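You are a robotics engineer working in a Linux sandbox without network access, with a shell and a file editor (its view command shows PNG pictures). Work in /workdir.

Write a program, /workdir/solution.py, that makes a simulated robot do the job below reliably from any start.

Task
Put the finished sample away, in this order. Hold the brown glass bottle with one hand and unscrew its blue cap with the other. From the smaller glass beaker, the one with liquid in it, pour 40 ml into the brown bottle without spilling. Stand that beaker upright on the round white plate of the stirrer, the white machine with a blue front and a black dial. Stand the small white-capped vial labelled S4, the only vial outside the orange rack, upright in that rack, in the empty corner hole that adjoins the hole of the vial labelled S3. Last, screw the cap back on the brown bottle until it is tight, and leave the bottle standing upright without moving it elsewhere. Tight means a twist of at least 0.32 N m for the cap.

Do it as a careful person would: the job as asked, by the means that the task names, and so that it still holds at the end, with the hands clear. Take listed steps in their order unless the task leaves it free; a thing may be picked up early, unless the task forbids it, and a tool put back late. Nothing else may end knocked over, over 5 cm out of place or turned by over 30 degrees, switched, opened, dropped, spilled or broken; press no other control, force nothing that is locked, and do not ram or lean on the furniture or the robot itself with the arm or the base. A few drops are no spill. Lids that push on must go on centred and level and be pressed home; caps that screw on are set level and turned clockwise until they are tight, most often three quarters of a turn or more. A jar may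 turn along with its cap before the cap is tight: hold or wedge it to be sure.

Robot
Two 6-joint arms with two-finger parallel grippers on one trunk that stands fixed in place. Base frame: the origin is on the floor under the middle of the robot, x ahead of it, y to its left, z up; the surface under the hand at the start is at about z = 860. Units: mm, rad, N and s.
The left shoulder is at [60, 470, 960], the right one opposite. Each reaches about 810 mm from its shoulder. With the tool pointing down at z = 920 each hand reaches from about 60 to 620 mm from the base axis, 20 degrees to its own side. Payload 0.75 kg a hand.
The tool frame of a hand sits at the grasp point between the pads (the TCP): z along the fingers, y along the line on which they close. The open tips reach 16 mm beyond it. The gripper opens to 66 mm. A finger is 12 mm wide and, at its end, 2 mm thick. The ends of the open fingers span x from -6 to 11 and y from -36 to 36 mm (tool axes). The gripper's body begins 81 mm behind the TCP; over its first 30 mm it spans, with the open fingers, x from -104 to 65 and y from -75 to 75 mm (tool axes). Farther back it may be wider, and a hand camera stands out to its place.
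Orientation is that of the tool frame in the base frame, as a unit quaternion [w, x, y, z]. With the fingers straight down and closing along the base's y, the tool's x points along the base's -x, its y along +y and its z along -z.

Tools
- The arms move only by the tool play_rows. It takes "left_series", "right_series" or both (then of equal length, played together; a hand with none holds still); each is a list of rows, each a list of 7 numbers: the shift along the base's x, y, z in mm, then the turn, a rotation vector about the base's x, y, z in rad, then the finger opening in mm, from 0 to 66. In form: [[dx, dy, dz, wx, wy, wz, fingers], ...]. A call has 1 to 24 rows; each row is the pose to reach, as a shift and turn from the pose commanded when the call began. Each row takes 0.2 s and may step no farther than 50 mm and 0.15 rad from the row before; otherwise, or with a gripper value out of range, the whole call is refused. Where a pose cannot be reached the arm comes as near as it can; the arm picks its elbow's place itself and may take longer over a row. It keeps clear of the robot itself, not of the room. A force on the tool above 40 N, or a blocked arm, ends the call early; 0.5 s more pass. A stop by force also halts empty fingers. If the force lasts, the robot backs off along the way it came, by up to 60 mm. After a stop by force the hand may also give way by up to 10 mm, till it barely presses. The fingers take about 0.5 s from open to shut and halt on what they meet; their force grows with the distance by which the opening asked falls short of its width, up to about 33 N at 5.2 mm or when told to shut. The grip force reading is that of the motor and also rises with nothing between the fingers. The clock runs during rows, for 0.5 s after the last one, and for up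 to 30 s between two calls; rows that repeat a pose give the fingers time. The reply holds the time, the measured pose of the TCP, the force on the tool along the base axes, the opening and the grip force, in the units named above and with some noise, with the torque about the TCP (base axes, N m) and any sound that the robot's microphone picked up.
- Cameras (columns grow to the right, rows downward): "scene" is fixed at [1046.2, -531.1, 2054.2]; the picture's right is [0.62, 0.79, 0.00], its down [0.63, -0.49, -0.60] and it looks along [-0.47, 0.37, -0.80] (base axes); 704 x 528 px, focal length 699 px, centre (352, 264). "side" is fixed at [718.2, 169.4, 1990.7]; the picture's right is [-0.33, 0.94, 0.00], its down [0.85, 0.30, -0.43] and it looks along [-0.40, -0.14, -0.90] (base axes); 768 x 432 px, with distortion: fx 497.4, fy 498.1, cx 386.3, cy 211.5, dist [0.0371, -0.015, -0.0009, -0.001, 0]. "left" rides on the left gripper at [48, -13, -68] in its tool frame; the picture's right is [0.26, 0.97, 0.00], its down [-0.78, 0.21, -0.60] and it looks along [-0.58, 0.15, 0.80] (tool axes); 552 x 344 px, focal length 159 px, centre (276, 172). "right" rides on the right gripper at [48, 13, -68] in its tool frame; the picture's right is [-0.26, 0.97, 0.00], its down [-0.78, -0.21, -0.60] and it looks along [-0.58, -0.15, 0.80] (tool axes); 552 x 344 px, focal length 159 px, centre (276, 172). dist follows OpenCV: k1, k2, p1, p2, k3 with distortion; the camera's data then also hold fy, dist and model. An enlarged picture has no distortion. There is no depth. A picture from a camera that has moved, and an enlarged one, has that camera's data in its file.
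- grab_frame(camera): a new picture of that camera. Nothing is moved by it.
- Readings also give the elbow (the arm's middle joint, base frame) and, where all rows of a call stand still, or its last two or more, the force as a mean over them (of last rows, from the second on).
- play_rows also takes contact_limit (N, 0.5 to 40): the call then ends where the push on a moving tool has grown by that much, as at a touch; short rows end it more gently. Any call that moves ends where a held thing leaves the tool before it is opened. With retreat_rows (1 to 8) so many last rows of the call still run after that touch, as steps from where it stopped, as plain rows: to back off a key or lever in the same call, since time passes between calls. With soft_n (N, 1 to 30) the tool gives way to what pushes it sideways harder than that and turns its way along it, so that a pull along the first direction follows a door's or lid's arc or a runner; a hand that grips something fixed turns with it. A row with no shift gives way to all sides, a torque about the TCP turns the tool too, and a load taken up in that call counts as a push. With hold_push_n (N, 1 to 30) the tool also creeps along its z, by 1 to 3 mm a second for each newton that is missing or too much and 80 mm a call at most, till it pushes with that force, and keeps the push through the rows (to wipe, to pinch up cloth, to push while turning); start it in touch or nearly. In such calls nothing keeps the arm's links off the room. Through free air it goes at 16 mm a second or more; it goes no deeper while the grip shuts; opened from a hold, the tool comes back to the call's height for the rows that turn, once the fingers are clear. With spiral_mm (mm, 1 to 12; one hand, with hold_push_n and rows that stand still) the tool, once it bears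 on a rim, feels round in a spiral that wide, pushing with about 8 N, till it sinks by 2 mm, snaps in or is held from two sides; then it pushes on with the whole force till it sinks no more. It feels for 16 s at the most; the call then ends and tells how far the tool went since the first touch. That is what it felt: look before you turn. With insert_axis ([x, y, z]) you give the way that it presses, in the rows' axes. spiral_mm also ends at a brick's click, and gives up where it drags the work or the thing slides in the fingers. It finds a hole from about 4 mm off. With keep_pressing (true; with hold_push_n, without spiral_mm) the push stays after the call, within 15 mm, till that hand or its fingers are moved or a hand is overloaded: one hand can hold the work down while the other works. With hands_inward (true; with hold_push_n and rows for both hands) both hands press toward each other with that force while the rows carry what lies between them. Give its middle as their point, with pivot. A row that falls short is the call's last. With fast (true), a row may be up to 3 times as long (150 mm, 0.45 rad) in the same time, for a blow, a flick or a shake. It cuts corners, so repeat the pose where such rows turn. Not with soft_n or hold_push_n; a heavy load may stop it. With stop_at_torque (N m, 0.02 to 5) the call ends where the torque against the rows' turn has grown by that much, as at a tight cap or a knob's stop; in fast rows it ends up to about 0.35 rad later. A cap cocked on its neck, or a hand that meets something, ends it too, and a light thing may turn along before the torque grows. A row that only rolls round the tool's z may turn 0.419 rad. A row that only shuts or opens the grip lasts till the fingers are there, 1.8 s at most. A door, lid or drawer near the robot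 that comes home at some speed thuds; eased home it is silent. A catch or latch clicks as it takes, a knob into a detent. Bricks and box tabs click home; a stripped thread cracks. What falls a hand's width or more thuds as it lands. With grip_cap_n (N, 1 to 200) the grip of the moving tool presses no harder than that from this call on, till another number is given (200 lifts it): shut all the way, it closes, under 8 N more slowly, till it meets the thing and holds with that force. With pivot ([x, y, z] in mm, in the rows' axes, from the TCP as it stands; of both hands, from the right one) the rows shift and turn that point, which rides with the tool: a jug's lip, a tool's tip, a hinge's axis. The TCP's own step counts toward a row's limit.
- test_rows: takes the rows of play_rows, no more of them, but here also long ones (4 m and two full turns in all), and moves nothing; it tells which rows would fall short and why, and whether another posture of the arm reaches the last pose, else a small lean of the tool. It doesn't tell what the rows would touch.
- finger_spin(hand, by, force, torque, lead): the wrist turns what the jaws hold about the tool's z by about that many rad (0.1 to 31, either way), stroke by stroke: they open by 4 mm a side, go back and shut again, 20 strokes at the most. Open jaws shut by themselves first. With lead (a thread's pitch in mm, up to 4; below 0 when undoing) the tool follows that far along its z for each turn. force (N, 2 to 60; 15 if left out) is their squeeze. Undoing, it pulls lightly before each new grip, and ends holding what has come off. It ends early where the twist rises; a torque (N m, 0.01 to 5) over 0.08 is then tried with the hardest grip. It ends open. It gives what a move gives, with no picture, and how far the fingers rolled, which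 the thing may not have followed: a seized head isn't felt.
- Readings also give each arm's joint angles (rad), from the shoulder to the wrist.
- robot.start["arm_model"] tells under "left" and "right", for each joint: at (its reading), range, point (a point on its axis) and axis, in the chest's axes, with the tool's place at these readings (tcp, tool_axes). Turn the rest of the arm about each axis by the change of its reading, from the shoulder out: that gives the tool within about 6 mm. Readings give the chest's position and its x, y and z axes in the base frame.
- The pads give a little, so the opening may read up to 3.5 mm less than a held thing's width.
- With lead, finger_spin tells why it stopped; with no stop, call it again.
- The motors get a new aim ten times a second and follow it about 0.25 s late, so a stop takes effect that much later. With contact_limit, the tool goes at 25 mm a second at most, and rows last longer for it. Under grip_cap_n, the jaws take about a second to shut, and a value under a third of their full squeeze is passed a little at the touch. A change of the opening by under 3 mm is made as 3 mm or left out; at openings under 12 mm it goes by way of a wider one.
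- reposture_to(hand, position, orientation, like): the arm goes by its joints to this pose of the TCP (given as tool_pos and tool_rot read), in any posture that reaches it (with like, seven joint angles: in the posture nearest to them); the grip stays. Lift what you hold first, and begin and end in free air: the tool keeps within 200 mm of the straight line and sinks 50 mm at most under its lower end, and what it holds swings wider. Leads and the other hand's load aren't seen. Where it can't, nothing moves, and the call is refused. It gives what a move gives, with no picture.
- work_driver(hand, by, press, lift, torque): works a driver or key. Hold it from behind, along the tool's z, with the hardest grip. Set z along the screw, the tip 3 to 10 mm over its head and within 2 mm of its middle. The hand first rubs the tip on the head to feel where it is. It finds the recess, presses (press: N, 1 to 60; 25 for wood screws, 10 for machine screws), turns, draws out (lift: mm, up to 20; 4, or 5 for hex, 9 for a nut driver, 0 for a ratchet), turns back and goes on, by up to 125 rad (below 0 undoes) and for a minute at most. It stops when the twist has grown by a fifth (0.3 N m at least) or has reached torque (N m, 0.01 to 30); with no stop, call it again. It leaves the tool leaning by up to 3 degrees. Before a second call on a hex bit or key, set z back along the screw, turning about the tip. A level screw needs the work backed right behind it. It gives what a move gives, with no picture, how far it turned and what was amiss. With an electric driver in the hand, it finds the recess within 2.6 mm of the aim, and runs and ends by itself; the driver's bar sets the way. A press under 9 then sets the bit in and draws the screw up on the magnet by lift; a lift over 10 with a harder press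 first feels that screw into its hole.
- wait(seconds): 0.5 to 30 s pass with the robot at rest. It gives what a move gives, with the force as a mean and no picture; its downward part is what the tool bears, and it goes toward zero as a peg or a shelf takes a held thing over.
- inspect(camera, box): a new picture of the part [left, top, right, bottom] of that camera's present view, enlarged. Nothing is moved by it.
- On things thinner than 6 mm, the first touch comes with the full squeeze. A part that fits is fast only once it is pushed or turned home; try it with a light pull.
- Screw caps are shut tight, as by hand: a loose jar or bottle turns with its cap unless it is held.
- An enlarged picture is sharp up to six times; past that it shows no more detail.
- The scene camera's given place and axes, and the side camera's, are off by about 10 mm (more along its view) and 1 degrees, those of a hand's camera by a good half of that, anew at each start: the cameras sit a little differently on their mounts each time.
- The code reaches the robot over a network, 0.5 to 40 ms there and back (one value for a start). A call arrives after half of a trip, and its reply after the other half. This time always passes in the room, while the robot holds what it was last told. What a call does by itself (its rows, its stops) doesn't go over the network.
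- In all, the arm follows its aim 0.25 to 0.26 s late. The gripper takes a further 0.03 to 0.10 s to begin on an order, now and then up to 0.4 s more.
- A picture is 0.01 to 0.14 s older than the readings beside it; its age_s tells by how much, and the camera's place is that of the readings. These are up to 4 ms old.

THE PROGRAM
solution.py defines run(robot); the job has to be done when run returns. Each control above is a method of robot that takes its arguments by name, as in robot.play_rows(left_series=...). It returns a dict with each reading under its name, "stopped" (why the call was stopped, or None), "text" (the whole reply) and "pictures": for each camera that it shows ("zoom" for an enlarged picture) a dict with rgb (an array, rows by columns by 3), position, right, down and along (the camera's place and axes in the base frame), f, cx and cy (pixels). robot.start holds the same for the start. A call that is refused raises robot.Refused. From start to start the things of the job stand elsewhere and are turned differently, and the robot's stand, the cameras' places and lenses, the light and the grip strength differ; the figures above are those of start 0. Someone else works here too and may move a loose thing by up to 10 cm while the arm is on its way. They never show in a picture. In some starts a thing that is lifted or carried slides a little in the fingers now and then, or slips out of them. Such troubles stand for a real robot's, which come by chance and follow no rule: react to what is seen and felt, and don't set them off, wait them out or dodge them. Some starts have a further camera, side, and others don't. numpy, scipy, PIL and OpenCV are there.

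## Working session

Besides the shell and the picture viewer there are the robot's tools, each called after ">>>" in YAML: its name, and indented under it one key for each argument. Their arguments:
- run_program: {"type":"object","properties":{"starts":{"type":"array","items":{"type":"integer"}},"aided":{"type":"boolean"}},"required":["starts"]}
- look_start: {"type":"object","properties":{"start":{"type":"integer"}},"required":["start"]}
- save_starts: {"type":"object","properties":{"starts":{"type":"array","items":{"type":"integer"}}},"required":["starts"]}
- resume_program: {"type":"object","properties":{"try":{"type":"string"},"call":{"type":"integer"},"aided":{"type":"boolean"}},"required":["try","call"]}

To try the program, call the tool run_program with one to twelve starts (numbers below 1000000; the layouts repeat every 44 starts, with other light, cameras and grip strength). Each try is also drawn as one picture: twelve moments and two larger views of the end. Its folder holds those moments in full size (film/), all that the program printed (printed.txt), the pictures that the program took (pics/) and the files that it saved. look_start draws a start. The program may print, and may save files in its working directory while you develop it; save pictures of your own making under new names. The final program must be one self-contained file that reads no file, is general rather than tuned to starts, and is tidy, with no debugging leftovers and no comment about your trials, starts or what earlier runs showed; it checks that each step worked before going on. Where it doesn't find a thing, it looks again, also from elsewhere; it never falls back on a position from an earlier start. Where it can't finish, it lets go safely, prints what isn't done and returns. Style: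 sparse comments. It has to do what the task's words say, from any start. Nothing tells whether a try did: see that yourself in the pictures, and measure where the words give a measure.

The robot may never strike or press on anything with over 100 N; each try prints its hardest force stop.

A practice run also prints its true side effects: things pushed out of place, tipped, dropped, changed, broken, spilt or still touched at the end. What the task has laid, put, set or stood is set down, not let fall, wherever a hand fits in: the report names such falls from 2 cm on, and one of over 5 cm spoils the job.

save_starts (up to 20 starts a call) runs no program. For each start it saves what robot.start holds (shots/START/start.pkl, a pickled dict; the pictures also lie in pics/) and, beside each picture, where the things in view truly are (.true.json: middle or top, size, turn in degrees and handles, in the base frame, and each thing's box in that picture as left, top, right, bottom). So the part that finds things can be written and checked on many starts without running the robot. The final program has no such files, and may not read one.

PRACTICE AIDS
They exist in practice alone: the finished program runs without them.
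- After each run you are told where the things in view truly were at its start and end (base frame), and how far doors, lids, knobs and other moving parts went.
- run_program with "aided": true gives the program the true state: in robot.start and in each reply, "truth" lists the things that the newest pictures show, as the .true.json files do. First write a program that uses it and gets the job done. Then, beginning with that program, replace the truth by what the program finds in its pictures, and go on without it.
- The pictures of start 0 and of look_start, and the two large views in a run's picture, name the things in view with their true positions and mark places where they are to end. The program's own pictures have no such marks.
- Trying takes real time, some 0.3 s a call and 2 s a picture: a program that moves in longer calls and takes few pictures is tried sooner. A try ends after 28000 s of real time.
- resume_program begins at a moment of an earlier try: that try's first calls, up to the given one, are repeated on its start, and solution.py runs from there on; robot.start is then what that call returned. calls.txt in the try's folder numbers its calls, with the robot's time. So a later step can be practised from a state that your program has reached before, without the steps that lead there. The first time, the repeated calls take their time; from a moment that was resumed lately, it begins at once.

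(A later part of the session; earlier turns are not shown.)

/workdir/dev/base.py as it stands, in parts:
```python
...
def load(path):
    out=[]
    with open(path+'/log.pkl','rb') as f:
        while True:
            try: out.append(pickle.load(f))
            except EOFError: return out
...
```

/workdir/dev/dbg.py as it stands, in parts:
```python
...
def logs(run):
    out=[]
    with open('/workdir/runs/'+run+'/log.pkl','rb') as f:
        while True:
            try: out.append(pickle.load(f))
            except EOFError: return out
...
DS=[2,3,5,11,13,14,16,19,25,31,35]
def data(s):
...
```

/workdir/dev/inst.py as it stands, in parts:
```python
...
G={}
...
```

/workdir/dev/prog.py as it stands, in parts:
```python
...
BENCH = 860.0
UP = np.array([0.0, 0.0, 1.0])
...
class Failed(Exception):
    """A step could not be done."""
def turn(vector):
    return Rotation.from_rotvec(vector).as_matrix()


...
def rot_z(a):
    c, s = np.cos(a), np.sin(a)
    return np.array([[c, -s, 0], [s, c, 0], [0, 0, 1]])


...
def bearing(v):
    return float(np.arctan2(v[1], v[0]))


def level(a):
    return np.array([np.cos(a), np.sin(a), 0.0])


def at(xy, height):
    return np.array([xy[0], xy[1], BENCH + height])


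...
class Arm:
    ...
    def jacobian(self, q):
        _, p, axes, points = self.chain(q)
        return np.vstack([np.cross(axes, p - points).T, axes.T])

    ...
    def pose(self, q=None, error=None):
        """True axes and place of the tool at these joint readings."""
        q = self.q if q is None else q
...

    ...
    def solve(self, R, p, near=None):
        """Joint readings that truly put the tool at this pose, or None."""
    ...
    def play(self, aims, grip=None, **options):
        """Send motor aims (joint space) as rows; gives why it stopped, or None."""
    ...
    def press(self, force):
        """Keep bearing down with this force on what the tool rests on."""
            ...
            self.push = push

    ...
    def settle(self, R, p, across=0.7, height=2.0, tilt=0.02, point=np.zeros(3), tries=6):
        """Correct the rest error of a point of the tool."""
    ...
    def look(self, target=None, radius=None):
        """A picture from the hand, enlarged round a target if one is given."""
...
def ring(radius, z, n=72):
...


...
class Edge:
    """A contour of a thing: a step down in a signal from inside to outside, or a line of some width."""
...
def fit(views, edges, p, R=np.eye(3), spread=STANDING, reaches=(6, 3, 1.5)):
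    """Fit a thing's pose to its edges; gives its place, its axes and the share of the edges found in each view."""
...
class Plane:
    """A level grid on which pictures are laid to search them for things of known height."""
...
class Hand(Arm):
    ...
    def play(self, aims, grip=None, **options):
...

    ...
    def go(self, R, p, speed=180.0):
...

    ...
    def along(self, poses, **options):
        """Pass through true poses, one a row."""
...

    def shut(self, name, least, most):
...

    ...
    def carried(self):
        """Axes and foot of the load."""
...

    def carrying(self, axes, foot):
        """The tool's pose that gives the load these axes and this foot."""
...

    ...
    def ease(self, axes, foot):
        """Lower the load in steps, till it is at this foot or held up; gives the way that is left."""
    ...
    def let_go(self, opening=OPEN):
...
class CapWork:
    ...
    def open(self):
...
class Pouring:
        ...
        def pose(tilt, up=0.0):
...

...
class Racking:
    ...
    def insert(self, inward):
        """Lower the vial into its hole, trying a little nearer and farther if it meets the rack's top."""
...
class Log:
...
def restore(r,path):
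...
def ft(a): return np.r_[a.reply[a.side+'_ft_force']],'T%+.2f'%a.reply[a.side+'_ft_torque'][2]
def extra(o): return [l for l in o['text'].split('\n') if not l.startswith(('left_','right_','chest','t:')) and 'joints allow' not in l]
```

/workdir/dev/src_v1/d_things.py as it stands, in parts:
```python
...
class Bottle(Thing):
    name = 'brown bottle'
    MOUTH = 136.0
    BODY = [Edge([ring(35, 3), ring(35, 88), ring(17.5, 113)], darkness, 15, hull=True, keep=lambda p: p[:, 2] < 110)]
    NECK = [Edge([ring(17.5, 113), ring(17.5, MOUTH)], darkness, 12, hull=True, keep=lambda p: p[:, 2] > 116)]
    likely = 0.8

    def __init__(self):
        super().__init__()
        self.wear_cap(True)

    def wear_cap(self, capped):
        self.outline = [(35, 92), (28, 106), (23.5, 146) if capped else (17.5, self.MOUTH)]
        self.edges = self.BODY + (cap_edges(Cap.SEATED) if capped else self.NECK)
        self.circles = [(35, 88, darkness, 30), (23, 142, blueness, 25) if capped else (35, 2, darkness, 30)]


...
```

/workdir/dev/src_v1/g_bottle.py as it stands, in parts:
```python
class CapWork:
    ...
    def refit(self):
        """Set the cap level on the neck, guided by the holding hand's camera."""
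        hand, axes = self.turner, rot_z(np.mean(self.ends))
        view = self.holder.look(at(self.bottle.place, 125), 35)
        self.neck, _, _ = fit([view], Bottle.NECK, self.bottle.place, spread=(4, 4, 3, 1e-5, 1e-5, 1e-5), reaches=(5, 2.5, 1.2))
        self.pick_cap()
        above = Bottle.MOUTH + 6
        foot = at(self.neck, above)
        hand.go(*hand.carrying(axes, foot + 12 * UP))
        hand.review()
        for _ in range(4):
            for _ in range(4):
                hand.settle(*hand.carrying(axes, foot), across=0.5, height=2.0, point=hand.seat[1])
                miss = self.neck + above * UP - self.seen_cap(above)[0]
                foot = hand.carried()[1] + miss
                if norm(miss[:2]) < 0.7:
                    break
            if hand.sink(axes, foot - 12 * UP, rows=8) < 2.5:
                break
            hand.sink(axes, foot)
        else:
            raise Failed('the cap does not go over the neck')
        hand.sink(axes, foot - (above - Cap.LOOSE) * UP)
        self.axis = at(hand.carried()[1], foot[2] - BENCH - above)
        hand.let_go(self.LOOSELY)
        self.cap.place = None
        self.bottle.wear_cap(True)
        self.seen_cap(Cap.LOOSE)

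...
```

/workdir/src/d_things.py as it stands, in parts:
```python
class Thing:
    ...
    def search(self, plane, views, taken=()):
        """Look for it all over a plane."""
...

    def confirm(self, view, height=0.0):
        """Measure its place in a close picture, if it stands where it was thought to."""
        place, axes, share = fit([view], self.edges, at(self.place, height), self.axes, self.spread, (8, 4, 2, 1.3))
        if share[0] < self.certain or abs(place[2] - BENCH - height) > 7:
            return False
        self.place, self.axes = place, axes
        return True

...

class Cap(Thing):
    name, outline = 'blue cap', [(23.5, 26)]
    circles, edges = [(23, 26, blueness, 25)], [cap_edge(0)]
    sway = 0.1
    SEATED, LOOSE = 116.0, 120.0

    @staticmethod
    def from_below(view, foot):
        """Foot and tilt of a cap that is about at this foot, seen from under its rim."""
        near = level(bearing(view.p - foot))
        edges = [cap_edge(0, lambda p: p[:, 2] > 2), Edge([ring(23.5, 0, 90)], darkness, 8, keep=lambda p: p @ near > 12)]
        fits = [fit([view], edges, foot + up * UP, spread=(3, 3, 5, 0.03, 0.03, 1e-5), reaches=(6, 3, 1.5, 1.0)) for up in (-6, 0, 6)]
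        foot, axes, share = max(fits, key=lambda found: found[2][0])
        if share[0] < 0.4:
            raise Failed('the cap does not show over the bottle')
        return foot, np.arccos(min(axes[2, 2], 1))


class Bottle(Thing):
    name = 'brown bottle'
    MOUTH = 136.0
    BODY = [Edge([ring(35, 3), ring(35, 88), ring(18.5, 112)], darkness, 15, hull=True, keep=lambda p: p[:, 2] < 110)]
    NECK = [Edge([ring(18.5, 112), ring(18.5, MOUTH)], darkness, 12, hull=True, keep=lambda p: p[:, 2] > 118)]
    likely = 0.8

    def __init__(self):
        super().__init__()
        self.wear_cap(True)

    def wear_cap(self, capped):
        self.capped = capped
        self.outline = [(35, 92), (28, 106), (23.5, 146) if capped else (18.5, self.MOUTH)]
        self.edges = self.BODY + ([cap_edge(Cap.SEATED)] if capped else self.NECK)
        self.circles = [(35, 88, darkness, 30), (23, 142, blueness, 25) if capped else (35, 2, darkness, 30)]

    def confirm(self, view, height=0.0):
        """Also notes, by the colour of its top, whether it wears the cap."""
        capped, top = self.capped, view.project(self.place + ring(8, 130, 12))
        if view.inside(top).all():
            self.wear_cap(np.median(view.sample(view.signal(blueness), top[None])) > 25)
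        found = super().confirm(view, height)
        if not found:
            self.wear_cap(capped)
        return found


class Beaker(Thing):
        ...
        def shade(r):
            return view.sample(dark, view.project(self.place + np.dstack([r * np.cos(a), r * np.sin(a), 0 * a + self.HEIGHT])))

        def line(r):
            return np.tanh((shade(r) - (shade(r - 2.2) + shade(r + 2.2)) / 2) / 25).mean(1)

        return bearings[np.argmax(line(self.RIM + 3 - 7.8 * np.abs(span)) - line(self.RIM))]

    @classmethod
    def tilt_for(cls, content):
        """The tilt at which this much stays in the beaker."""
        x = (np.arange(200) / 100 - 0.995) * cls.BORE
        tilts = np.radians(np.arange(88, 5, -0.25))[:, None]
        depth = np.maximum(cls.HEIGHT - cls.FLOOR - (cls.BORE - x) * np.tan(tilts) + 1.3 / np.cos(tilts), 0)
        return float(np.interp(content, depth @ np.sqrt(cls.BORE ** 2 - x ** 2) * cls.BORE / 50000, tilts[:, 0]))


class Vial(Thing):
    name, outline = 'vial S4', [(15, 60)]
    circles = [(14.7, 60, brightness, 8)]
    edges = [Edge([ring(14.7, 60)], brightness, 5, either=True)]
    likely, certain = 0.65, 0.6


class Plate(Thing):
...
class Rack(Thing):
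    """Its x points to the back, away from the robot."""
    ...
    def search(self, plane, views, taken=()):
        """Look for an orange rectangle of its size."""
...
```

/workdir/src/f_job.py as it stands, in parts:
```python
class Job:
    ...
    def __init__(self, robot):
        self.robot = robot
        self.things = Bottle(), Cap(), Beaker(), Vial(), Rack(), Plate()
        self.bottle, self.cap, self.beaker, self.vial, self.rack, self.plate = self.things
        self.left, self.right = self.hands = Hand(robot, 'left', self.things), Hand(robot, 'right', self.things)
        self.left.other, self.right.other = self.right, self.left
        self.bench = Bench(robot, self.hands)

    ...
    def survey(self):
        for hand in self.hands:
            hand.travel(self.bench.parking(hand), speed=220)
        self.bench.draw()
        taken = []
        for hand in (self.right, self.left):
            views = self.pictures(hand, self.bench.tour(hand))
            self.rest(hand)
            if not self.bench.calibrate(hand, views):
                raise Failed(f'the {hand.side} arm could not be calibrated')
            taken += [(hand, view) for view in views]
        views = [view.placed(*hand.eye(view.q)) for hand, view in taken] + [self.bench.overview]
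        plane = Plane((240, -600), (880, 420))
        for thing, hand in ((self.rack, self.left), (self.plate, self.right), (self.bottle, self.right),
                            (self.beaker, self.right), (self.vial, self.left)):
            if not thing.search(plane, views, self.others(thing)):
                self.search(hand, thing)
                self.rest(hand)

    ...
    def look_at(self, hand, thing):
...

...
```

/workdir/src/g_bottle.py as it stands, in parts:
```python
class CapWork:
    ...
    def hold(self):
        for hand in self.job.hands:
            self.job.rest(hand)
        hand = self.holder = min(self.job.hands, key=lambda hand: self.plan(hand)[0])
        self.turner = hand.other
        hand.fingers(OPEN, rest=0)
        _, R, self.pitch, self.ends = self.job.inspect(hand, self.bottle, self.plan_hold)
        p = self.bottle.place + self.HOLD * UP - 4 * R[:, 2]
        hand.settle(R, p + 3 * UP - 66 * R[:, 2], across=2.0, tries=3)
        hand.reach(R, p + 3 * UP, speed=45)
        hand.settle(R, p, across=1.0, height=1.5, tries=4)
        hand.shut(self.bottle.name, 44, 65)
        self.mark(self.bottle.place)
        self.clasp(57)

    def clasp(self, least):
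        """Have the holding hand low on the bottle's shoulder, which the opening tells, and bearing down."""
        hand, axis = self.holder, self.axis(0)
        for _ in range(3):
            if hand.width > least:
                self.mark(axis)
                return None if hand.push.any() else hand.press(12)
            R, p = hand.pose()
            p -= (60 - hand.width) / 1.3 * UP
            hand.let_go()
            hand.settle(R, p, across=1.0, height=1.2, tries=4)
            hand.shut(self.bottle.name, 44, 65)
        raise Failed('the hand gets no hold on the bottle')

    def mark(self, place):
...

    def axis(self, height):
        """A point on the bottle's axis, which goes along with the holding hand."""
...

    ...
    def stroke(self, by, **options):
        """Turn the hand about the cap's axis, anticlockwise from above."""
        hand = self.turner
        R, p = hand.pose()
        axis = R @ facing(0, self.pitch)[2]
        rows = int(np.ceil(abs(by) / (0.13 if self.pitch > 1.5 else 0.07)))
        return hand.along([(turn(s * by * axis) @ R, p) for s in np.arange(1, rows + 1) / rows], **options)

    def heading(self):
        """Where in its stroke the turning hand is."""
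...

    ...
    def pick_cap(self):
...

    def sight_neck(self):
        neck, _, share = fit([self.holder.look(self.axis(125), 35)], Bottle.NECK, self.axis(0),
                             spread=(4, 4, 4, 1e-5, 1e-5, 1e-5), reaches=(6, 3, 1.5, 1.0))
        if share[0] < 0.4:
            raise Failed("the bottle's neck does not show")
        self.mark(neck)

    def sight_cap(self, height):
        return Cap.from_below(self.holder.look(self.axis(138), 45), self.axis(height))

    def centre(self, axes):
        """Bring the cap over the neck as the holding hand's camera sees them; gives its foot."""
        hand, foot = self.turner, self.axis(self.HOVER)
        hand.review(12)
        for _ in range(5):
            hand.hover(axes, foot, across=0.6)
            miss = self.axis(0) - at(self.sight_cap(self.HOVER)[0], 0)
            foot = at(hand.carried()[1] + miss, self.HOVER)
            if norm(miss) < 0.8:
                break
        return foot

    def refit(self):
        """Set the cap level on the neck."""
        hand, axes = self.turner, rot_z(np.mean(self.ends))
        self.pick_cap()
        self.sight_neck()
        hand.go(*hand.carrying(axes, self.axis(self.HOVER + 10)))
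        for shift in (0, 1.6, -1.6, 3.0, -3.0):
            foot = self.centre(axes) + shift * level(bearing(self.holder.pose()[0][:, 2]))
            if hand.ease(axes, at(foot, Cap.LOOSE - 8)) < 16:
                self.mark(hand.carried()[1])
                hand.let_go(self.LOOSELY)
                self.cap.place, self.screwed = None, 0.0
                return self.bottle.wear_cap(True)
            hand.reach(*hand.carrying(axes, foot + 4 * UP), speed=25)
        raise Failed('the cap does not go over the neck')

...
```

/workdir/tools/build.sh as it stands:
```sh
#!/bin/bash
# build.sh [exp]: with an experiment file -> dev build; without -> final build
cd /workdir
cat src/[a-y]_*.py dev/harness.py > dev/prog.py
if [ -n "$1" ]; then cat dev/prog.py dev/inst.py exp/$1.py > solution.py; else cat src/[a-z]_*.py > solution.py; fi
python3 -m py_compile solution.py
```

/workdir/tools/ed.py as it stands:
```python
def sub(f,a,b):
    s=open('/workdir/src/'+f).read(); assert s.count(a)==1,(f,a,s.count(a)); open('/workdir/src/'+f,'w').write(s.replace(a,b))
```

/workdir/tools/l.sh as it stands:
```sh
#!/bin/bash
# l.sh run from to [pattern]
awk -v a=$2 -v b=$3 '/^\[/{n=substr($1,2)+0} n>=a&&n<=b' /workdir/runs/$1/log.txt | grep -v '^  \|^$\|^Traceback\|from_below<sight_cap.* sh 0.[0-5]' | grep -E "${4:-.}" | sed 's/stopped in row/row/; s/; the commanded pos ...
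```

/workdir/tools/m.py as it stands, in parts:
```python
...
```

```bash
cd /workdir && tools/l.sh 031_start119 150 270 'plan_pour|review|shut|Fail|check|tip' | cut -c1-150 | head -30; grep -h 'Bottle confirm' runs/031*/log.txt | awk '{print $1,$7,$0}' | sed -E 's/.*(\[[0-9]+) t.* sh ([0-9.]+) .*moved (\[[^]]*\]).*err (.*)/\1 \2 \3 \4/; s/  +/ /g; s/\[ /[/g' | awk '{gsub(/[\[\]]/,""); if ($3*$3+$4*$4+$5*$5>16 || $2<0.5) print}' ; python3 tools/m.py 3 620 '031_start106/f339*Bottle.jpg' '031_start119/f389*Bottle.jpg' '031_start119/f19[5-9]*r_Beaker.jpg' '031_start119/f20[0-9]*r_Beaker.jpg' '031_start119/f21[0-9]*r_Beaker.jpg'
```

```text
[153 t346] Pouring.plan_pour 0.47 0.50 2.04 spout 4.36
[161 t360] shut right small beaker 49.90 [432.5 -283. 37.8]
[163 t362] review Beaker lift<pour NEW turn [-0.2 2.6 0. ] foot [12.5 -0.1 8.5] err [-4.4 3.2 1.4] tilt 2.79 0
<run_path>.Failed: the small beaker has slid in the fingers
[168 t368] review Beaker put<set_aside same err [-4. 3.3 1.5] tilt 1.05 2
[190 t401] Pouring.plan_pour 0.47 0.50 2.04 spout 4.36
[198 t415] shut right small beaker 49.90 [434.8 -282.4 39.1]
[200 t417] review Beaker lift<pour same err [-3.5 3.5 0.6] tilt 0.54 1
[202 t423] review Beaker tip<g same err [-7.1 4.7 -0.2] tilt 28.80 29
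[203 t423] fit Bottle check_bottle<tip<g sh 0.26 [462.9 -58.7 -0.9] moved [-0.7 1.1 -0.5] tilt0.0 err [-7.1 4.3 -0.9]
[205 t426] review Beaker tip<g same err [-6.6 3.9 -0.4] tilt 52.44 53
[208 t432] review Beaker tip<g same err [-7.1 3.3 -0.8] tilt 59.49 60
[210 t436] review Beaker tip<g same err [-6.3 3.4 -0.8] tilt 65.56 66
[212 t440] review Beaker tip<g same err [-6.9 3.4 -0.4] tilt 69.67 70
[215 t448] review Beaker tip<g same err [-6.2 3.7 -1.1] tilt 72.36 72
[216 t452] Pouring.tip 52.58 72.42 72.36 offset -0.57
[218 t457] review Beaker put<pour NEW turn [-0.3 -21.7 0. ] foot [-8.9 0.3 7.9] err [-4.2 3.9 2.2] tilt 21.75 24
[237 t487] Pouring.plan_pour 0.47 0.50 2.04 spout 4.36
[246 t503] shut right small beaker 49.90 [435.1 -283. 39. ]
[248 t505] review Beaker lift<pour same err [-4.7 2.5 0.7] tilt 0.31 0
[250 t510] review Beaker tip<g same err [-6.7 3.9 0.9] tilt 28.86 29
[251 t510] fit Bottle check_bottle<tip<g sh 0.40 [463. -59.6 0.9] moved [-0.6 0.2 1.3] tilt0.0 err [-7. 3.4 0.9]
[253 t513] review Beaker tip<g same err [-6.7 2.9 -0.2] tilt 66.01 66
[257 t520] review Beaker tip<g same err [-6.6 3.6 -0.1] tilt 70.01 70
[259 t523] review Beaker tip<g same err [-6.9 2.8 0. ] tilt 74.46 75
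[262 t532] review Beaker tip<g same err [-6.7 3.4 -0.1] tilt 77.35 78
[263 t535] Pouring.tip 66.63 77.24 77.35 offset 0.15
[266 t541] review Beaker put<pour same err [-4.1 3.4 0.9] tilt 0.29 0
62 0.64 2.2 2.4 2.5 -1.2 7. 2.5
339 0.49 8.8 6.4 5.4 4.9 10.4 5.4
368 0.53 -7.2 -3.3 -0.1 -3.3 4.1 -0.1
379 0.51 8.8 6. 5.4 5.2 9.9 5.4
429 0.52 -8.3 -5.6 -0.  -4.1 4.2 -0. 
440 0.48 8.4 6.8 4.9 4.1 10.8 4.9
490 0.49 -7.5 -6.5 -0.7 -3.4 4.3 -0.7
501 0.51 8.6 6.1 5.  4.2 9.7 5. 
551 0.49 -8.5 -5.3 -0.5 -4.3 4.4 -0.5
562 0.65 4. -0.4 1.  -0.1 3.7 1. 
71 0.58 -3. 4.1 -0.2 -7.1 3.5 -0.2
145 0.65 2.1 8.5 -0.6 -6.1 3.3 -0.6
389 0.75 4.2 -2.4 3.1 -2.5 -0.9 3.1
508 0.60 -5.7 6. -0.6 -6.2 3.1 -0.6
648 0.60 -1.8 3.6 -0.3 -6.5 3. -0.3
794 0.74 4.9 -2.8 3.6 -1.6 -1.8 3.6
926 0.63 -4.7 6.1 -0.3 -6.3 2.3 -0.3
937 0.72 4.8 -4.2 4.  -2.2 -3.3 4. 
387 0.74 3.8 -4.3 3.8 2.3 -4.7 3.8
439 0.69 -3. 6. 0.2 -0.7 1.3 0.2
450 0.70 3.7 -5.1 4.3 2.1 -5.5 4.3
499 0.69 -3.2 6.9 0.3 -1. 1.4 0.3
510 0.70 3.9 -4.6 4.4 2. -4.7 4.4
557 0.72 -1.4 7.9 0.1 -1.4 1.2 0.1
568 0.72 3.6 -4.6 4.  1.6 -5. 4. 
423 0.44 2.9 -0.2 3.  -1.4 -4.3 3. 
389 0.71 3.6 -5.4 3.5 3.2 -5.7 3.5
65 0.45 4.3 4. 4.4 0.7 7.3 4.4
78 0.65 -7.6 -6.6 0.1 -5.9 1.7 0.1
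153 0.49 -0. 0.2 -0.9 -3.4 2.5 -0.9
356 0.86 2.2 4. 3.5 -1.1 6.2 3.5
524 0.57 -2.7 -3.6 -0.9 -3.8 2.5 -0.9
534 0.85 2.2 3.1 3.5 -1.7 5.7 3.5
627 0.63 -4. -4.6 4.4 -4.7 1. 4.4
632 0.54 -1. 1.2 5.3 -5.7 2.2 5.3
636 0.55 2.8 -1.2 5.3 -2.9 1. 5.3
648 0.65 -2.8 0.8 5.1 -4.7 1.9 5.1
```

View /workdir/v/a.png

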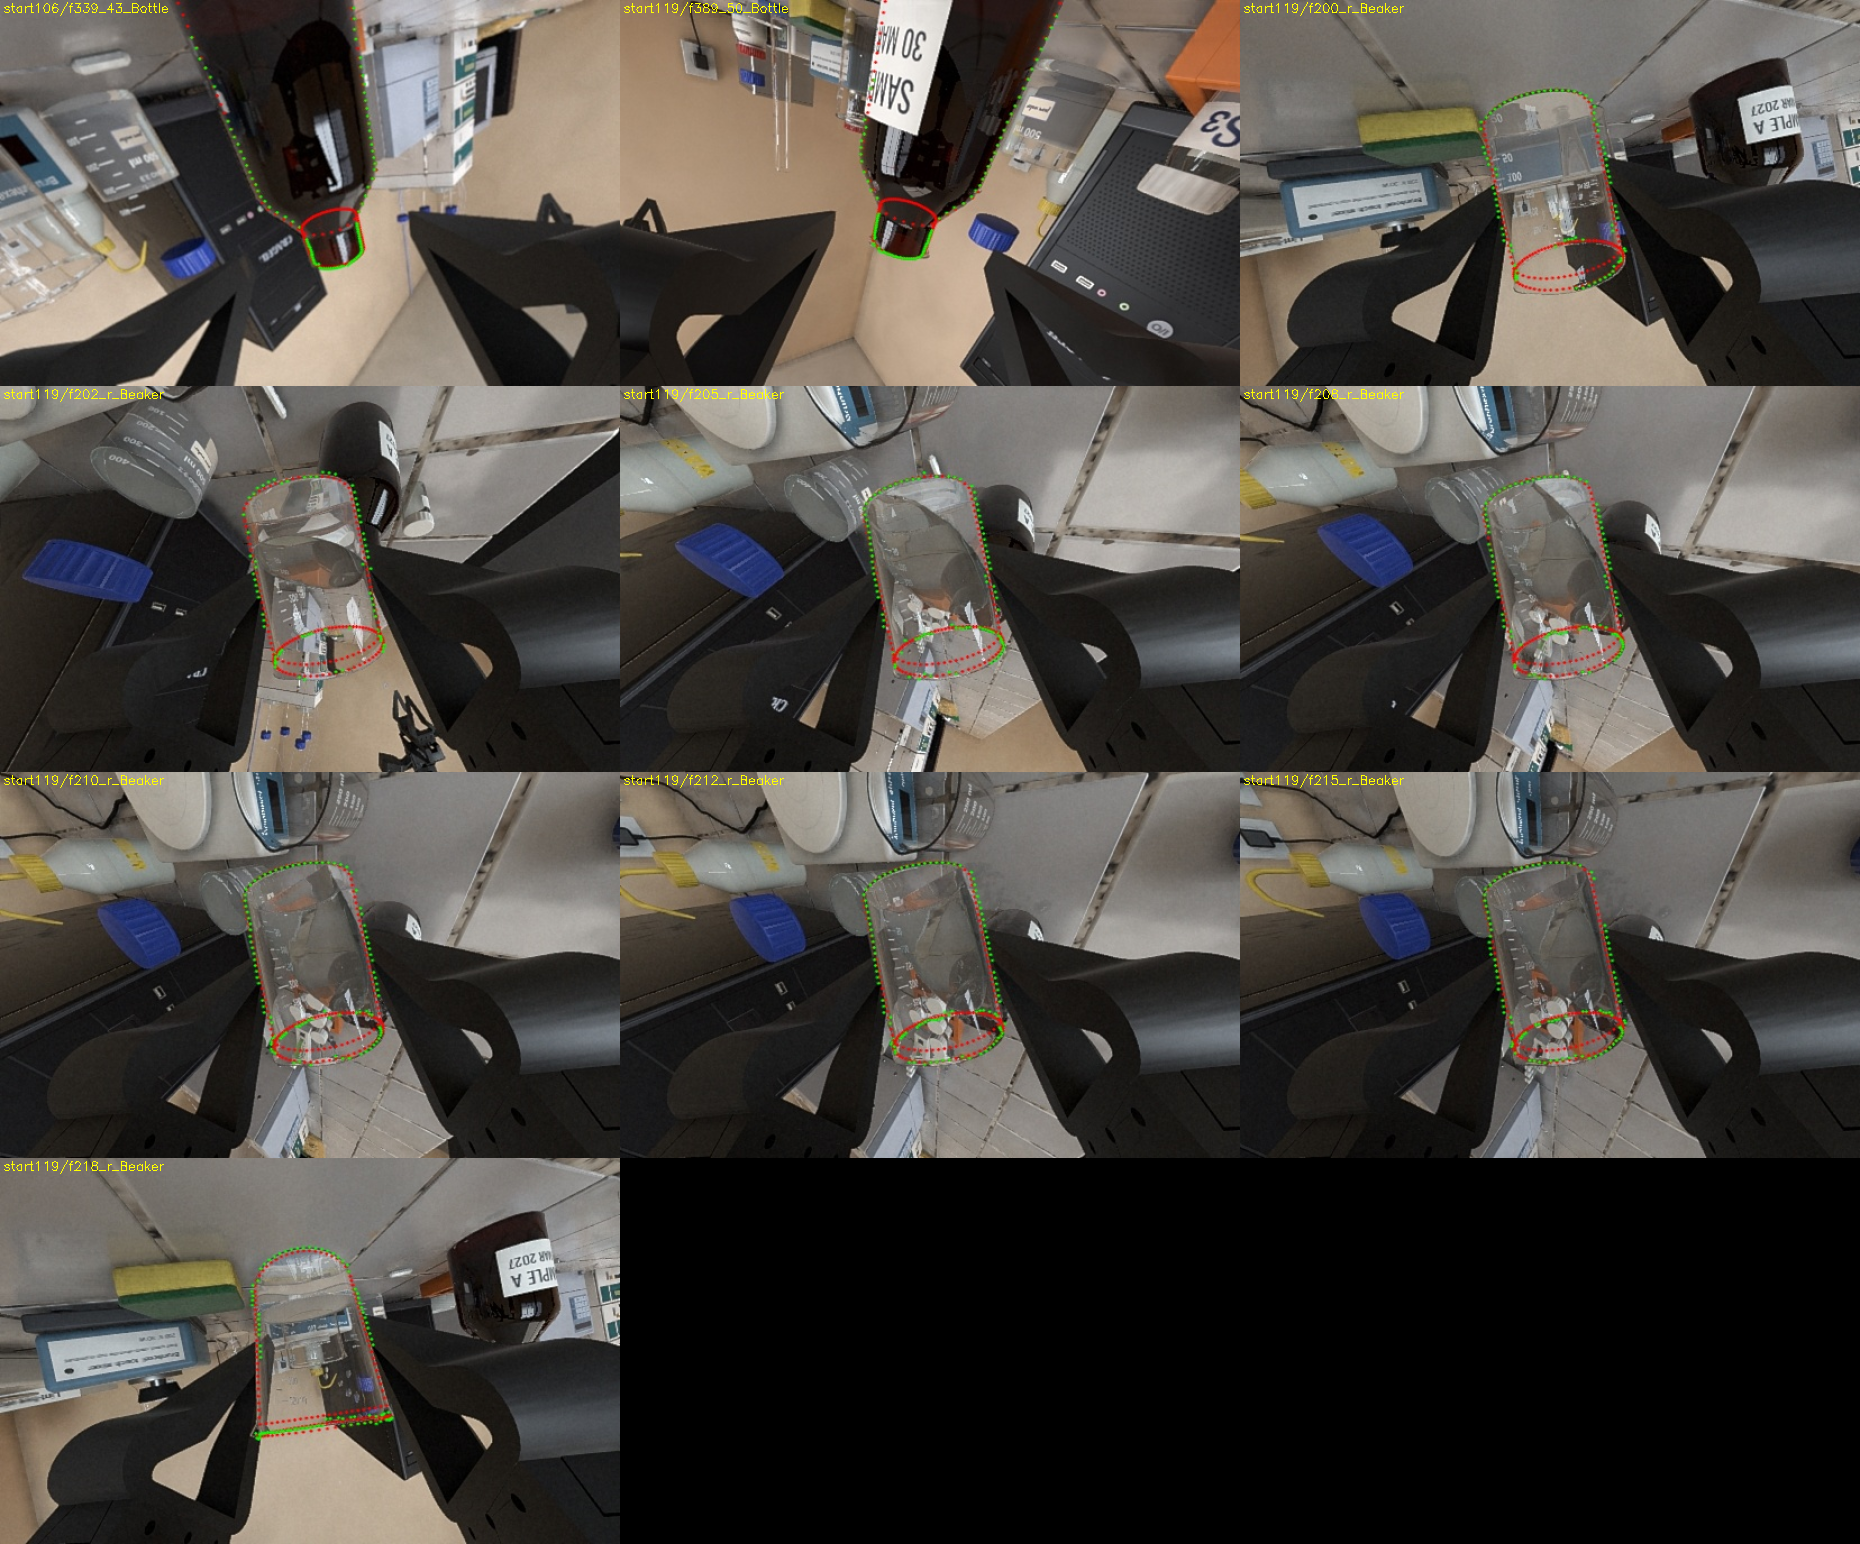

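```bash
cd /workdir && cat dev/plan.py; python3 - <<'E'
import sys; sys.path.insert(0,'dev')
from dbg import *
seen={}
for e in logs('031_start119'):
    for t in e['out'].get('truth',[]): seen.setdefault(t['name'],t)
for n,t in seen.items():
    c=t.get('centre',t.get('top'))
    if 'key' not in n and c[0]<720 and abs(c[1])<600: print(n,c,t.get('size'),t.get('yaw'))
E
```

```text
from dbg import *
LAY=pickle.load(open('layouts.pkl','rb'))
class Fake:
    def __init__(s,st): s.start=st
def world(s):
    st=pickle.load(open(f'/workdir/shots/{s}/start.pkl','rb')); job=Job(Fake(st)); T=LAY[s]
    g=lambda n:at(list(T[n])[0],0)
    P=g('stirrer plate'); job.plate.place=P; job.bottle.place=g('lab bottle'); job.beaker.place=g('small beaker'); job.vial.place=P+[-300,220,0]; job.rack.place=P+[-140,295,0]; job.rack.axes=rot_z(.05)
    for h in job.hands:
        hd=-0.15*np.sign(h.base[1]); h.q=h.solve(facing(hd,1.2),at(h.base+260*level(hd),290))
    return job,list(T['small beaker'].values())[0]['yaw']
if __name__=='__main__':
  for s in map(int,sys.argv[1:]):
    job,yaw=world(s); c=CapWork(job); L,R=job.hands; t=time.time(); o=[s,'d%d'%apart(job.bottle.place,R.base)]
    try:
        H=c.holder=min(job.hands,key=lambda h:c.plan(h)[0]); T=c.turner=H.other; q0=H.q
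        v,Rh=c.plan_hold(); H.q=H.solve(Rh,at(job.bottle.place,104)-4*Rh[:,2]); H.width=57
        o+=[H.side+' hold sw%.2f p%.2f rm%d'%(wrap(bearing(Rh[:,2])-bearing(job.bottle.place-H.base)),-np.arcsin(Rh[2,2]),H.room([H.q],[job.bottle]))]
        pitch,ends=c.strokes(T); tw=bearing(job.bottle.place-T.base); o+=['lean%.2f %.1f..%.1f'%(np.pi/2-pitch,ends[0]-tw,ends[1]-tw)]; H.q=q0; tw=bearing(job.bottle.place-R.base)
        job.bottle.wear_cap(False); p=Pouring(job); p.spout=np.radians(yaw+180); h,side,d=p.plan_pour()
        seat=facing(0,p.PITCH); path=R.trace([(a@seat,f+38*a[:,2]) for a,f in (p.pouring(side,d,t_) for t_ in (.5,.9,1.2,1.47))])
        o+=['pour sw%.2f side%.2f dir%.2f rm%d st%d q3 %.1f q4 %.1f'%(h-bearing(job.beaker.place-R.base),side,d-side-tw,R.room(path,[job.beaker],52),max(map(R.stretch,path)),max(abs(q[3]) for q in path),min(abs(q[4]) for q in path))]
        k=Racking(job); k.hole=(21,-42); L.q=L.solve(facing(0,1.2),at((320,430),290)); R.q=R.solve(facing(0,1.2),at((320,-430),290)); k.plan_read(); ps,hd,k.pitch=k.plan_insert(); v,hv=k.plan_pick(); o+=['vial p%.1f sw%.2f/%.2f'%(k.pitch,hd-bearing(job.rack.hole(k.hole)-L.base),hv-bearing(job.vial.place-L.base))]
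    except Failed as e: o+=[e]
    print(*o,'%.0fs'%(time.time()-t),sep=' | ',flush=True)
lab bottle [471.0, -73.0, 928.0] [70.0, 70.0, 136.0] -95.0
small beaker [437.0, -286.0, 896.0] [56.0, 53.0, 71.0] 69.0
stirrer plate [700.0, -220.0, 930.0] [92.0, 92.0] -90.0
sample vial [400.0, 0.0, 888.0] [28.0, 28.0, 57.0] -90.0
vial rack back third hole [583.0, 34.0, 864.0] [32.0, 32.0] -87.0
cap [471.0, -73.0, 989.0] [47.0, 47.0, 26.0] -95.0
vial cap [400.0, 0.0, 914.0] [30.0, 30.0, 12.0] -90.0
medium beaker [535.0, -210.0, 907.0] [75.0, 71.0, 95.0] -70.0
cell lid [694.0, 411.0, 1059.0] None None
bottle cap [650.0, -95.0, 1023.0] [53.0, 53.0, 25.0] -90.0
sponge [525.0, -350.0, 873.0] None None
glass syringe [537.0, 274.0, 865.0] [135.0, 18.0, 9.0] 86.0
stirrer dial [586.0, -259.0, 894.0] None None
measuring cylinder [540.0, -540.0, 985.0] [66.0, 57.0, 250.0] -90.0
mixer cup [630.0, -430.0, 951.0] None None
vortex mixer [630.0, -430.0, 899.0] [116.0, 128.0, 78.0] -95.0
stir bar [538.0, -111.0, 864.0] [30.0, 8.0, 8.0] -70.0
pure water bottle [650.0, -95.0, 946.0] [78.0, 78.0, 172.0] -90.0
spare eject button [686.0, -20.0, 1216.0] None None
vial rack [560.0, 75.0, 873.0] [136.0, 94.0, 26.0] -87.0
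syringe plunger [531.0, 196.0, 865.0] None None
sealed reference cell [608.0, 289.0, 891.0] [13.0, 13.0, 54.0] -94.0
spare computer power button [684.0, 82.0, 1028.0] None None
cell rack [605.0, 250.0, 869.0] [114.0, 36.0, 18.0] -94.0
magnetic stirrer [690.0, -220.0, 895.0] [160.0, 190.0, 70.0] -88.0
```

```bash
cd /workdir && cat >> src/d_things.py <<'E'
E
PYTHONPATH=tools python3 - <<'E'
from ed import sub
sub('d_things.py','''class Vial(Thing):''','''class LargeBeaker(Thing):
    """It only has to be kept clear of."""

    name, outline = 'large beaker', [(42, 96)]
    circles = [(35.5, 94, darkness, 6, True)]
    likely = 0.3


class Vial(Thing):''')
E
tools/build.sh f1; cat > dev/lb.py <<'E'
from dbg import *
plane=Plane((240,-600),(880,420))
for s in DS:
    b,L,R,D=data(s); T=[t for t in logs('020_start%d'%s)[0]['out'].get('truth',[]) if t['name']=='stirrer plate']
    LAY=pickle.load(open('/workdir/dev/layouts.pkl','rb')); P=np.array(list(LAY[s]['stirrer plate'])[0][:2])+[-165,10]
    for r in (35.0,36.0):
        print(s,r,*['%s %.2f'%(p[:2]-P,sc) for p,sc in plane.search(D['views'],[(r,94,darkness,6,True)],3)],sep=' | ',flush=True)
E
python3 dev/lb.py
```

```text
2 | 35.0 | [-1.  -4.5] 0.72 | [ 99.5 102. ] 0.25 | [-22.  298.5] 0.18
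2 | 36.0 | [ 0.5 -3. ] 0.48 | [ 99.5 102. ] 0.23 | [-22.  298.5] 0.16
3 | 35.0 | [ 5.5 -1.5] 0.70 | [109. 105.] 0.27 | [-239.  105.] 0.20
3 | 36.0 | [7. 0.] 0.41 | [109. 105.] 0.27 | [-230.  273.] 0.20
5 | 35.0 | [-2.  -8.5] 0.64 | [101.5 101. ] 0.26 | [-237.5  105.5] 0.20
5 | 36.0 | [-0.5 -7. ] 0.41 | [101.5 101. ] 0.24 | [-237.5  107. ] 0.21
11 | 35.0 | [-4.   0.5] 0.66 | [-112.   98.] 0.15 | [162.5 303.5] 0.14
11 | 36.0 | [-4.   0.5] 0.42 | [138.5 207.5] 0.14 | [162.5 303.5] 0.13
13 | 35.0 | [0.5 2. ] 0.66 | [-91.  114.5] 0.16 | [102.5 117.5] 0.15
13 | 36.0 | [2.  0.5] 0.47 | [102.5 116. ] 0.16 | [-92.5 120.5] 0.15
14 | 35.0 | [-1.   0.5] 0.71 | [-184.  137.] 0.19 | [-218.5   95. ] 0.17
14 | 36.0 | [ 0.5 -1. ] 0.46 | [-218.5   96.5] 0.16 | [-218.5  182. ] 0.16
16 | 35.0 | [-2.5  5. ] 0.64 | [-292.   348.5] 0.14 | [107.  243.5] 0.14
16 | 36.0 | [-1.   6.5] 0.48 | [-293.5  350. ] 0.15 | [ 93.5 108.5] 0.14
19 | 35.0 | [-5.5  0.5] 0.63 | [-290.5 -118. ] 0.21 | [-217.    54.5] 0.20
19 | 36.0 | [-5.5  2. ] 0.42 | [-290.5 -119.5] 0.22 | [-289. -157.] 0.21
25 | 35.0 | [ 1.  -1.5] 0.70 | [-245.  -33.] 0.27 | [-245.   451.5] 0.25
25 | 36.0 | [2.5 0. ] 0.37 | [-245.  450.] 0.26 | [-234.5  -45. ] 0.25
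31 | 35.0 | [-4.  3.] 0.67 | [-287.5  -40.5] 0.28 | [-290.5  460.5] 0.23
31 | 36.0 | [-2.5  4.5] 0.43 | [-289.  -42.] 0.28 | [-290.5  457.5] 0.23
35 | 35.0 | [-0.5 -2.5] 0.59 | [-240.5  368. ] 0.35 | [-239.   510.5] 0.34
35 | 36.0 | [-240.5  366.5] 0.35 | [-240.5  510.5] 0.34 | [-234.5  476. ] 0.32
```

```bash
cd /workdir && PYTHONPATH=tools python3 - <<'E'
from ed import sub
sub('d_things.py','''    circles = [(35.5, 94, darkness, 6, True)]
    likely = 0.3''','''    circles = [(34.8, 94, darkness, 6, True)]
    likely = 0.42''')
sub('f_job.py','''Rack(), Plate()
        self.bottle, self.cap, self.beaker, self.vial, self.rack, self.plate = self.things''','''Rack(), Plate(), LargeBeaker()
        self.bottle, self.cap, self.beaker, self.vial, self.rack, self.plate, self.large_beaker = self.things''')
sub('f_job.py','''        for thing, hand in ((self.rack''','''        self.large_beaker.search(plane, views)
        for thing, hand in ((self.rack''')
sub('d_things.py','''[ring(35, 3), ring(35, 88), ring(18.5, 112)]''','''[ring(35, 3), ring(35, 88), ring(17.5, 113)]''')
sub('d_things.py','''    NECK = [Edge([ring(18.5, 112), ring(18.5, MOUTH)], darkness, 12, hull=True, keep=lambda p: p[:, 2] > 118)]
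''','''    NECK = [neck_edge(17.5)]
''')
sub('d_things.py','''class Cap(Thing):''','''def neck_edge(radius):
    return Edge([ring(radius, 113), ring(radius, 136)], darkness, 12, hull=True, keep=lambda p: p[:, 2] > 117)


def brought_to(height, view, middle, radius):
    """The middle of a level ring that is known to lie at this height, from where its near side was seen."""
    near = radius * level(bearing(view.p - middle))
    ray = middle + near - view.p
    return view.p + ray * (BENCH + height - view.p[2]) / ray[2] - near


class Cap(Thing):''')
sub('d_things.py','''    def confirm(self, view, height=0.0):
        """Also notes''','''    @classmethod
    def from_below(cls, view, place):
        """The middle of the mouth, seen from close under it. So near, the neck shows its full width."""
        ahead = level(bearing(place - view.p))
        fits = [fit([view], [neck_edge(18.4)], place + s * ahead, spread=(4, 4, 3, 1e-5, 1e-5, 1e-5), reaches=(6, 3, 1.5, 1.0))
                for s in (-7, 0, 7)]
        place, _, share = max(fits, key=lambda found: found[2][0])
        if share[0] < 0.4:
            raise Failed("the bottle's neck does not show")
        return brought_to(cls.MOUTH, view, place + cls.MOUTH * UP, 18.5)

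    def confirm(self, view, height=0.0):
        """Also notes''')
sub('g_bottle.py','''    def sight_neck(self):
        neck, _, share = fit([self.holder.look(self.axis(125), 35)], Bottle.NECK, self.axis(0),
                             spread=(4, 4, 4, 1e-5, 1e-5, 1e-5), reaches=(6, 3, 1.5, 1.0))
        if share[0] < 0.4:
            raise Failed("the bottle's neck does not show")
        self.mark(neck)

    def sight_cap(self, height):
        return Cap.from_below(self.holder.look(self.axis(138), 45), self.axis(height))
''','''    def sight_cap(self, height):
        """Foot and tilt of the cap, whose foot is at this height, as the holding hand sees it."""
        view = self.holder.look(self.axis(138), 45)
        foot, tilt = Cap.from_below(view, self.axis(height))
        return brought_to(height, view, foot, 23.5), tilt
''')
sub('g_bottle.py','''self.sight_cap(self.HOVER)[0], 0)''','''self.sight_cap(hand.carried()[1][2] - BENCH)[0], 0)''')
sub('g_bottle.py','''        self.sight_neck()
''','''        self.mark(Bottle.from_below(self.holder.look(self.axis(125), 35), self.axis(0)))
''')
sub('g_bottle.py','''        hand.shut(self.bottle.name, 44, 65)
        self.mark(self.bottle.place)
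        self.clasp(57)
''','''        self.mark(self.bottle.place)
        self.clasp(57)
''')
sub('g_bottle.py','''        for _ in range(3):
            if hand.width > least:
                self.mark(axis)
                return None if hand.push.any() else hand.press(12)
            R, p = hand.pose()
            p -= (60 - hand.width) / 1.3 * UP
            hand.let_go()
            hand.settle(R, p, across=1.0, height=1.2, tries=4)
            hand.shut(self.bottle.name, 44, 65)
''','''        for _ in range(4):
            if hand.grip == 0 and hand.width <= least:
                R, p = hand.pose()
                p -= (60 - hand.width) / 1.3 * UP
                hand.let_go()
                hand.settle(R, p, across=1.0, height=1.5, tries=4)
            if hand.grip:
                hand.play([hand.q - 0.4 * hand.PLAY * np.sign(hand.jacobian(hand.q)[2])] * 2)
                hand.shut(self.bottle.name, 44, 65)
                self.mark(axis)
            if hand.width > least:
                return None if hand.push.any() else hand.press(12)
''')
sub('g_bottle.py','''        """Turn the hand about the cap's axis, anticlockwise from above."""''','''        """Turn the hand about the cap's axis, anticlockwise from above, as far as it reaches."""''')
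sub('g_bottle.py','''        return hand.along([(turn(s * by * axis) @ R, p) for s in np.arange(1, rows + 1) / rows], **options)''','''        poses = [(turn(s * by * axis) @ R, p) for s in np.arange(1, rows + 1) / rows]
        while poses and hand.solve(*poses[-1]) is None:
            poses.pop()
        return hand.along(poses, **options)''')
sub('g_bottle.py','''        for _ in range(3):
            if abs(heading - self.heading()) < 0.1:
                return
            self.stroke(heading - self.heading())
        raise Failed''','''        for slack in (0.1, 0.2, 0.3):
            if abs(heading - self.heading()) < slack:
                return
            self.stroke(heading - self.heading())
        raise Failed''')
E
sed -i "s/job.rack.axes=rot_z(.05)/job.rack.axes=rot_z(.05); job.large_beaker.place=P+[-165,10,0]/" dev/plan.py
cat > exp/s1.py <<'E'
def run(robot):
    r=G['r']=Log(robot); G['keep']=True
    k0,(job,caps,pouring,racking)=restore(r,'031_start119/s5')
    job.large_beaker=LargeBeaker()
    job.look_at(job.right,job.cap); caps.hold(); caps.pick_cap()
    hand,axes=caps.turner,rot_z(np.mean(caps.ends)); H=caps.holder
    caps.mark(Bottle.from_below(H.look(caps.axis(125),35),caps.axis(0)))
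    hand.go(*hand.carrying(axes,caps.axis(154)))
    for k,(dx,dy) in enumerate([(0,0),(2,0),(0,2),(-2,0),(0,-2),(3,3),(-3,3),(-3,-3),(3,-3),(0,0)]):
        foot=caps.centre(axes)+[dx,dy,0]
        left=hand.ease(axes,at(foot,112))
        z=hand.carried()[1][2]-BENCH; off=caps.sight_cap(z)[0]-caps.axis(z)
        print(k,(dx,dy),'z %.1f'%z,'seen',off[:2],'true',np.array(r.truth['cap']['centre'])-r.truth['lab bottle']['centre'],flush=True)
        if left>16:
            p0=hand.pose()[1]; t0=r.last['t']
            s=hand.play([hand.q+hand.lag]*3,hold_push_n=4,spiral_mm=4,insert_axis=[0,0,-1])
            z=hand.carried()[1][2]-BENCH; print('   ',s,extra(hand.reply),'%.0fs'%(r.last['t']-t0),hand.pose()[1]-p0,*ft(hand),'hw',H.width,H.push.any())
            off=caps.sight_cap(z)[0]-caps.axis(z)
            print('    z %.1f'%z,off[:2],r.truth['cap']['centre'],r.truth['cap']['tilt'],r.truth['lab bottle']['centre'],r.truth['lab bottle']['tilt'],flush=True)
            caps.clasp(50)
        for _ in range(2): hand.line(*hand.carrying(axes,caps.axis(148)),speed=25)
        caps.mark(Bottle.from_below(H.look(caps.axis(125),35),caps.axis(0)))
E
tools/build.sh s1; grep -n '=====' runs/031_start119/log.txt; (cd dev; timeout 500 python3 plan.py 11 13 14 16 18 31 4 6 27 32 39 40 2>&1 | cut -c1-200)
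```

```text
1:[0 t0] ===== 0 survey
5:[52 t105] ===== 1 open
30:[145 t339] ===== 2 pour
121:[285 t570] ===== 3 stand
132:[326 t638] ===== 4 stow
148:[376 t723] ===== 5 close
Traceback (most recent call last):
  File "/workdir/dev/plan.py", line 17, in <module>
    v,Rh=c.plan_hold(); H.q=H.solve(Rh,at(job.bottle.place,104)-4*Rh[:,2]); H.width=57
    ^^^^
ValueError: too many values to unpack (expected 2)
```

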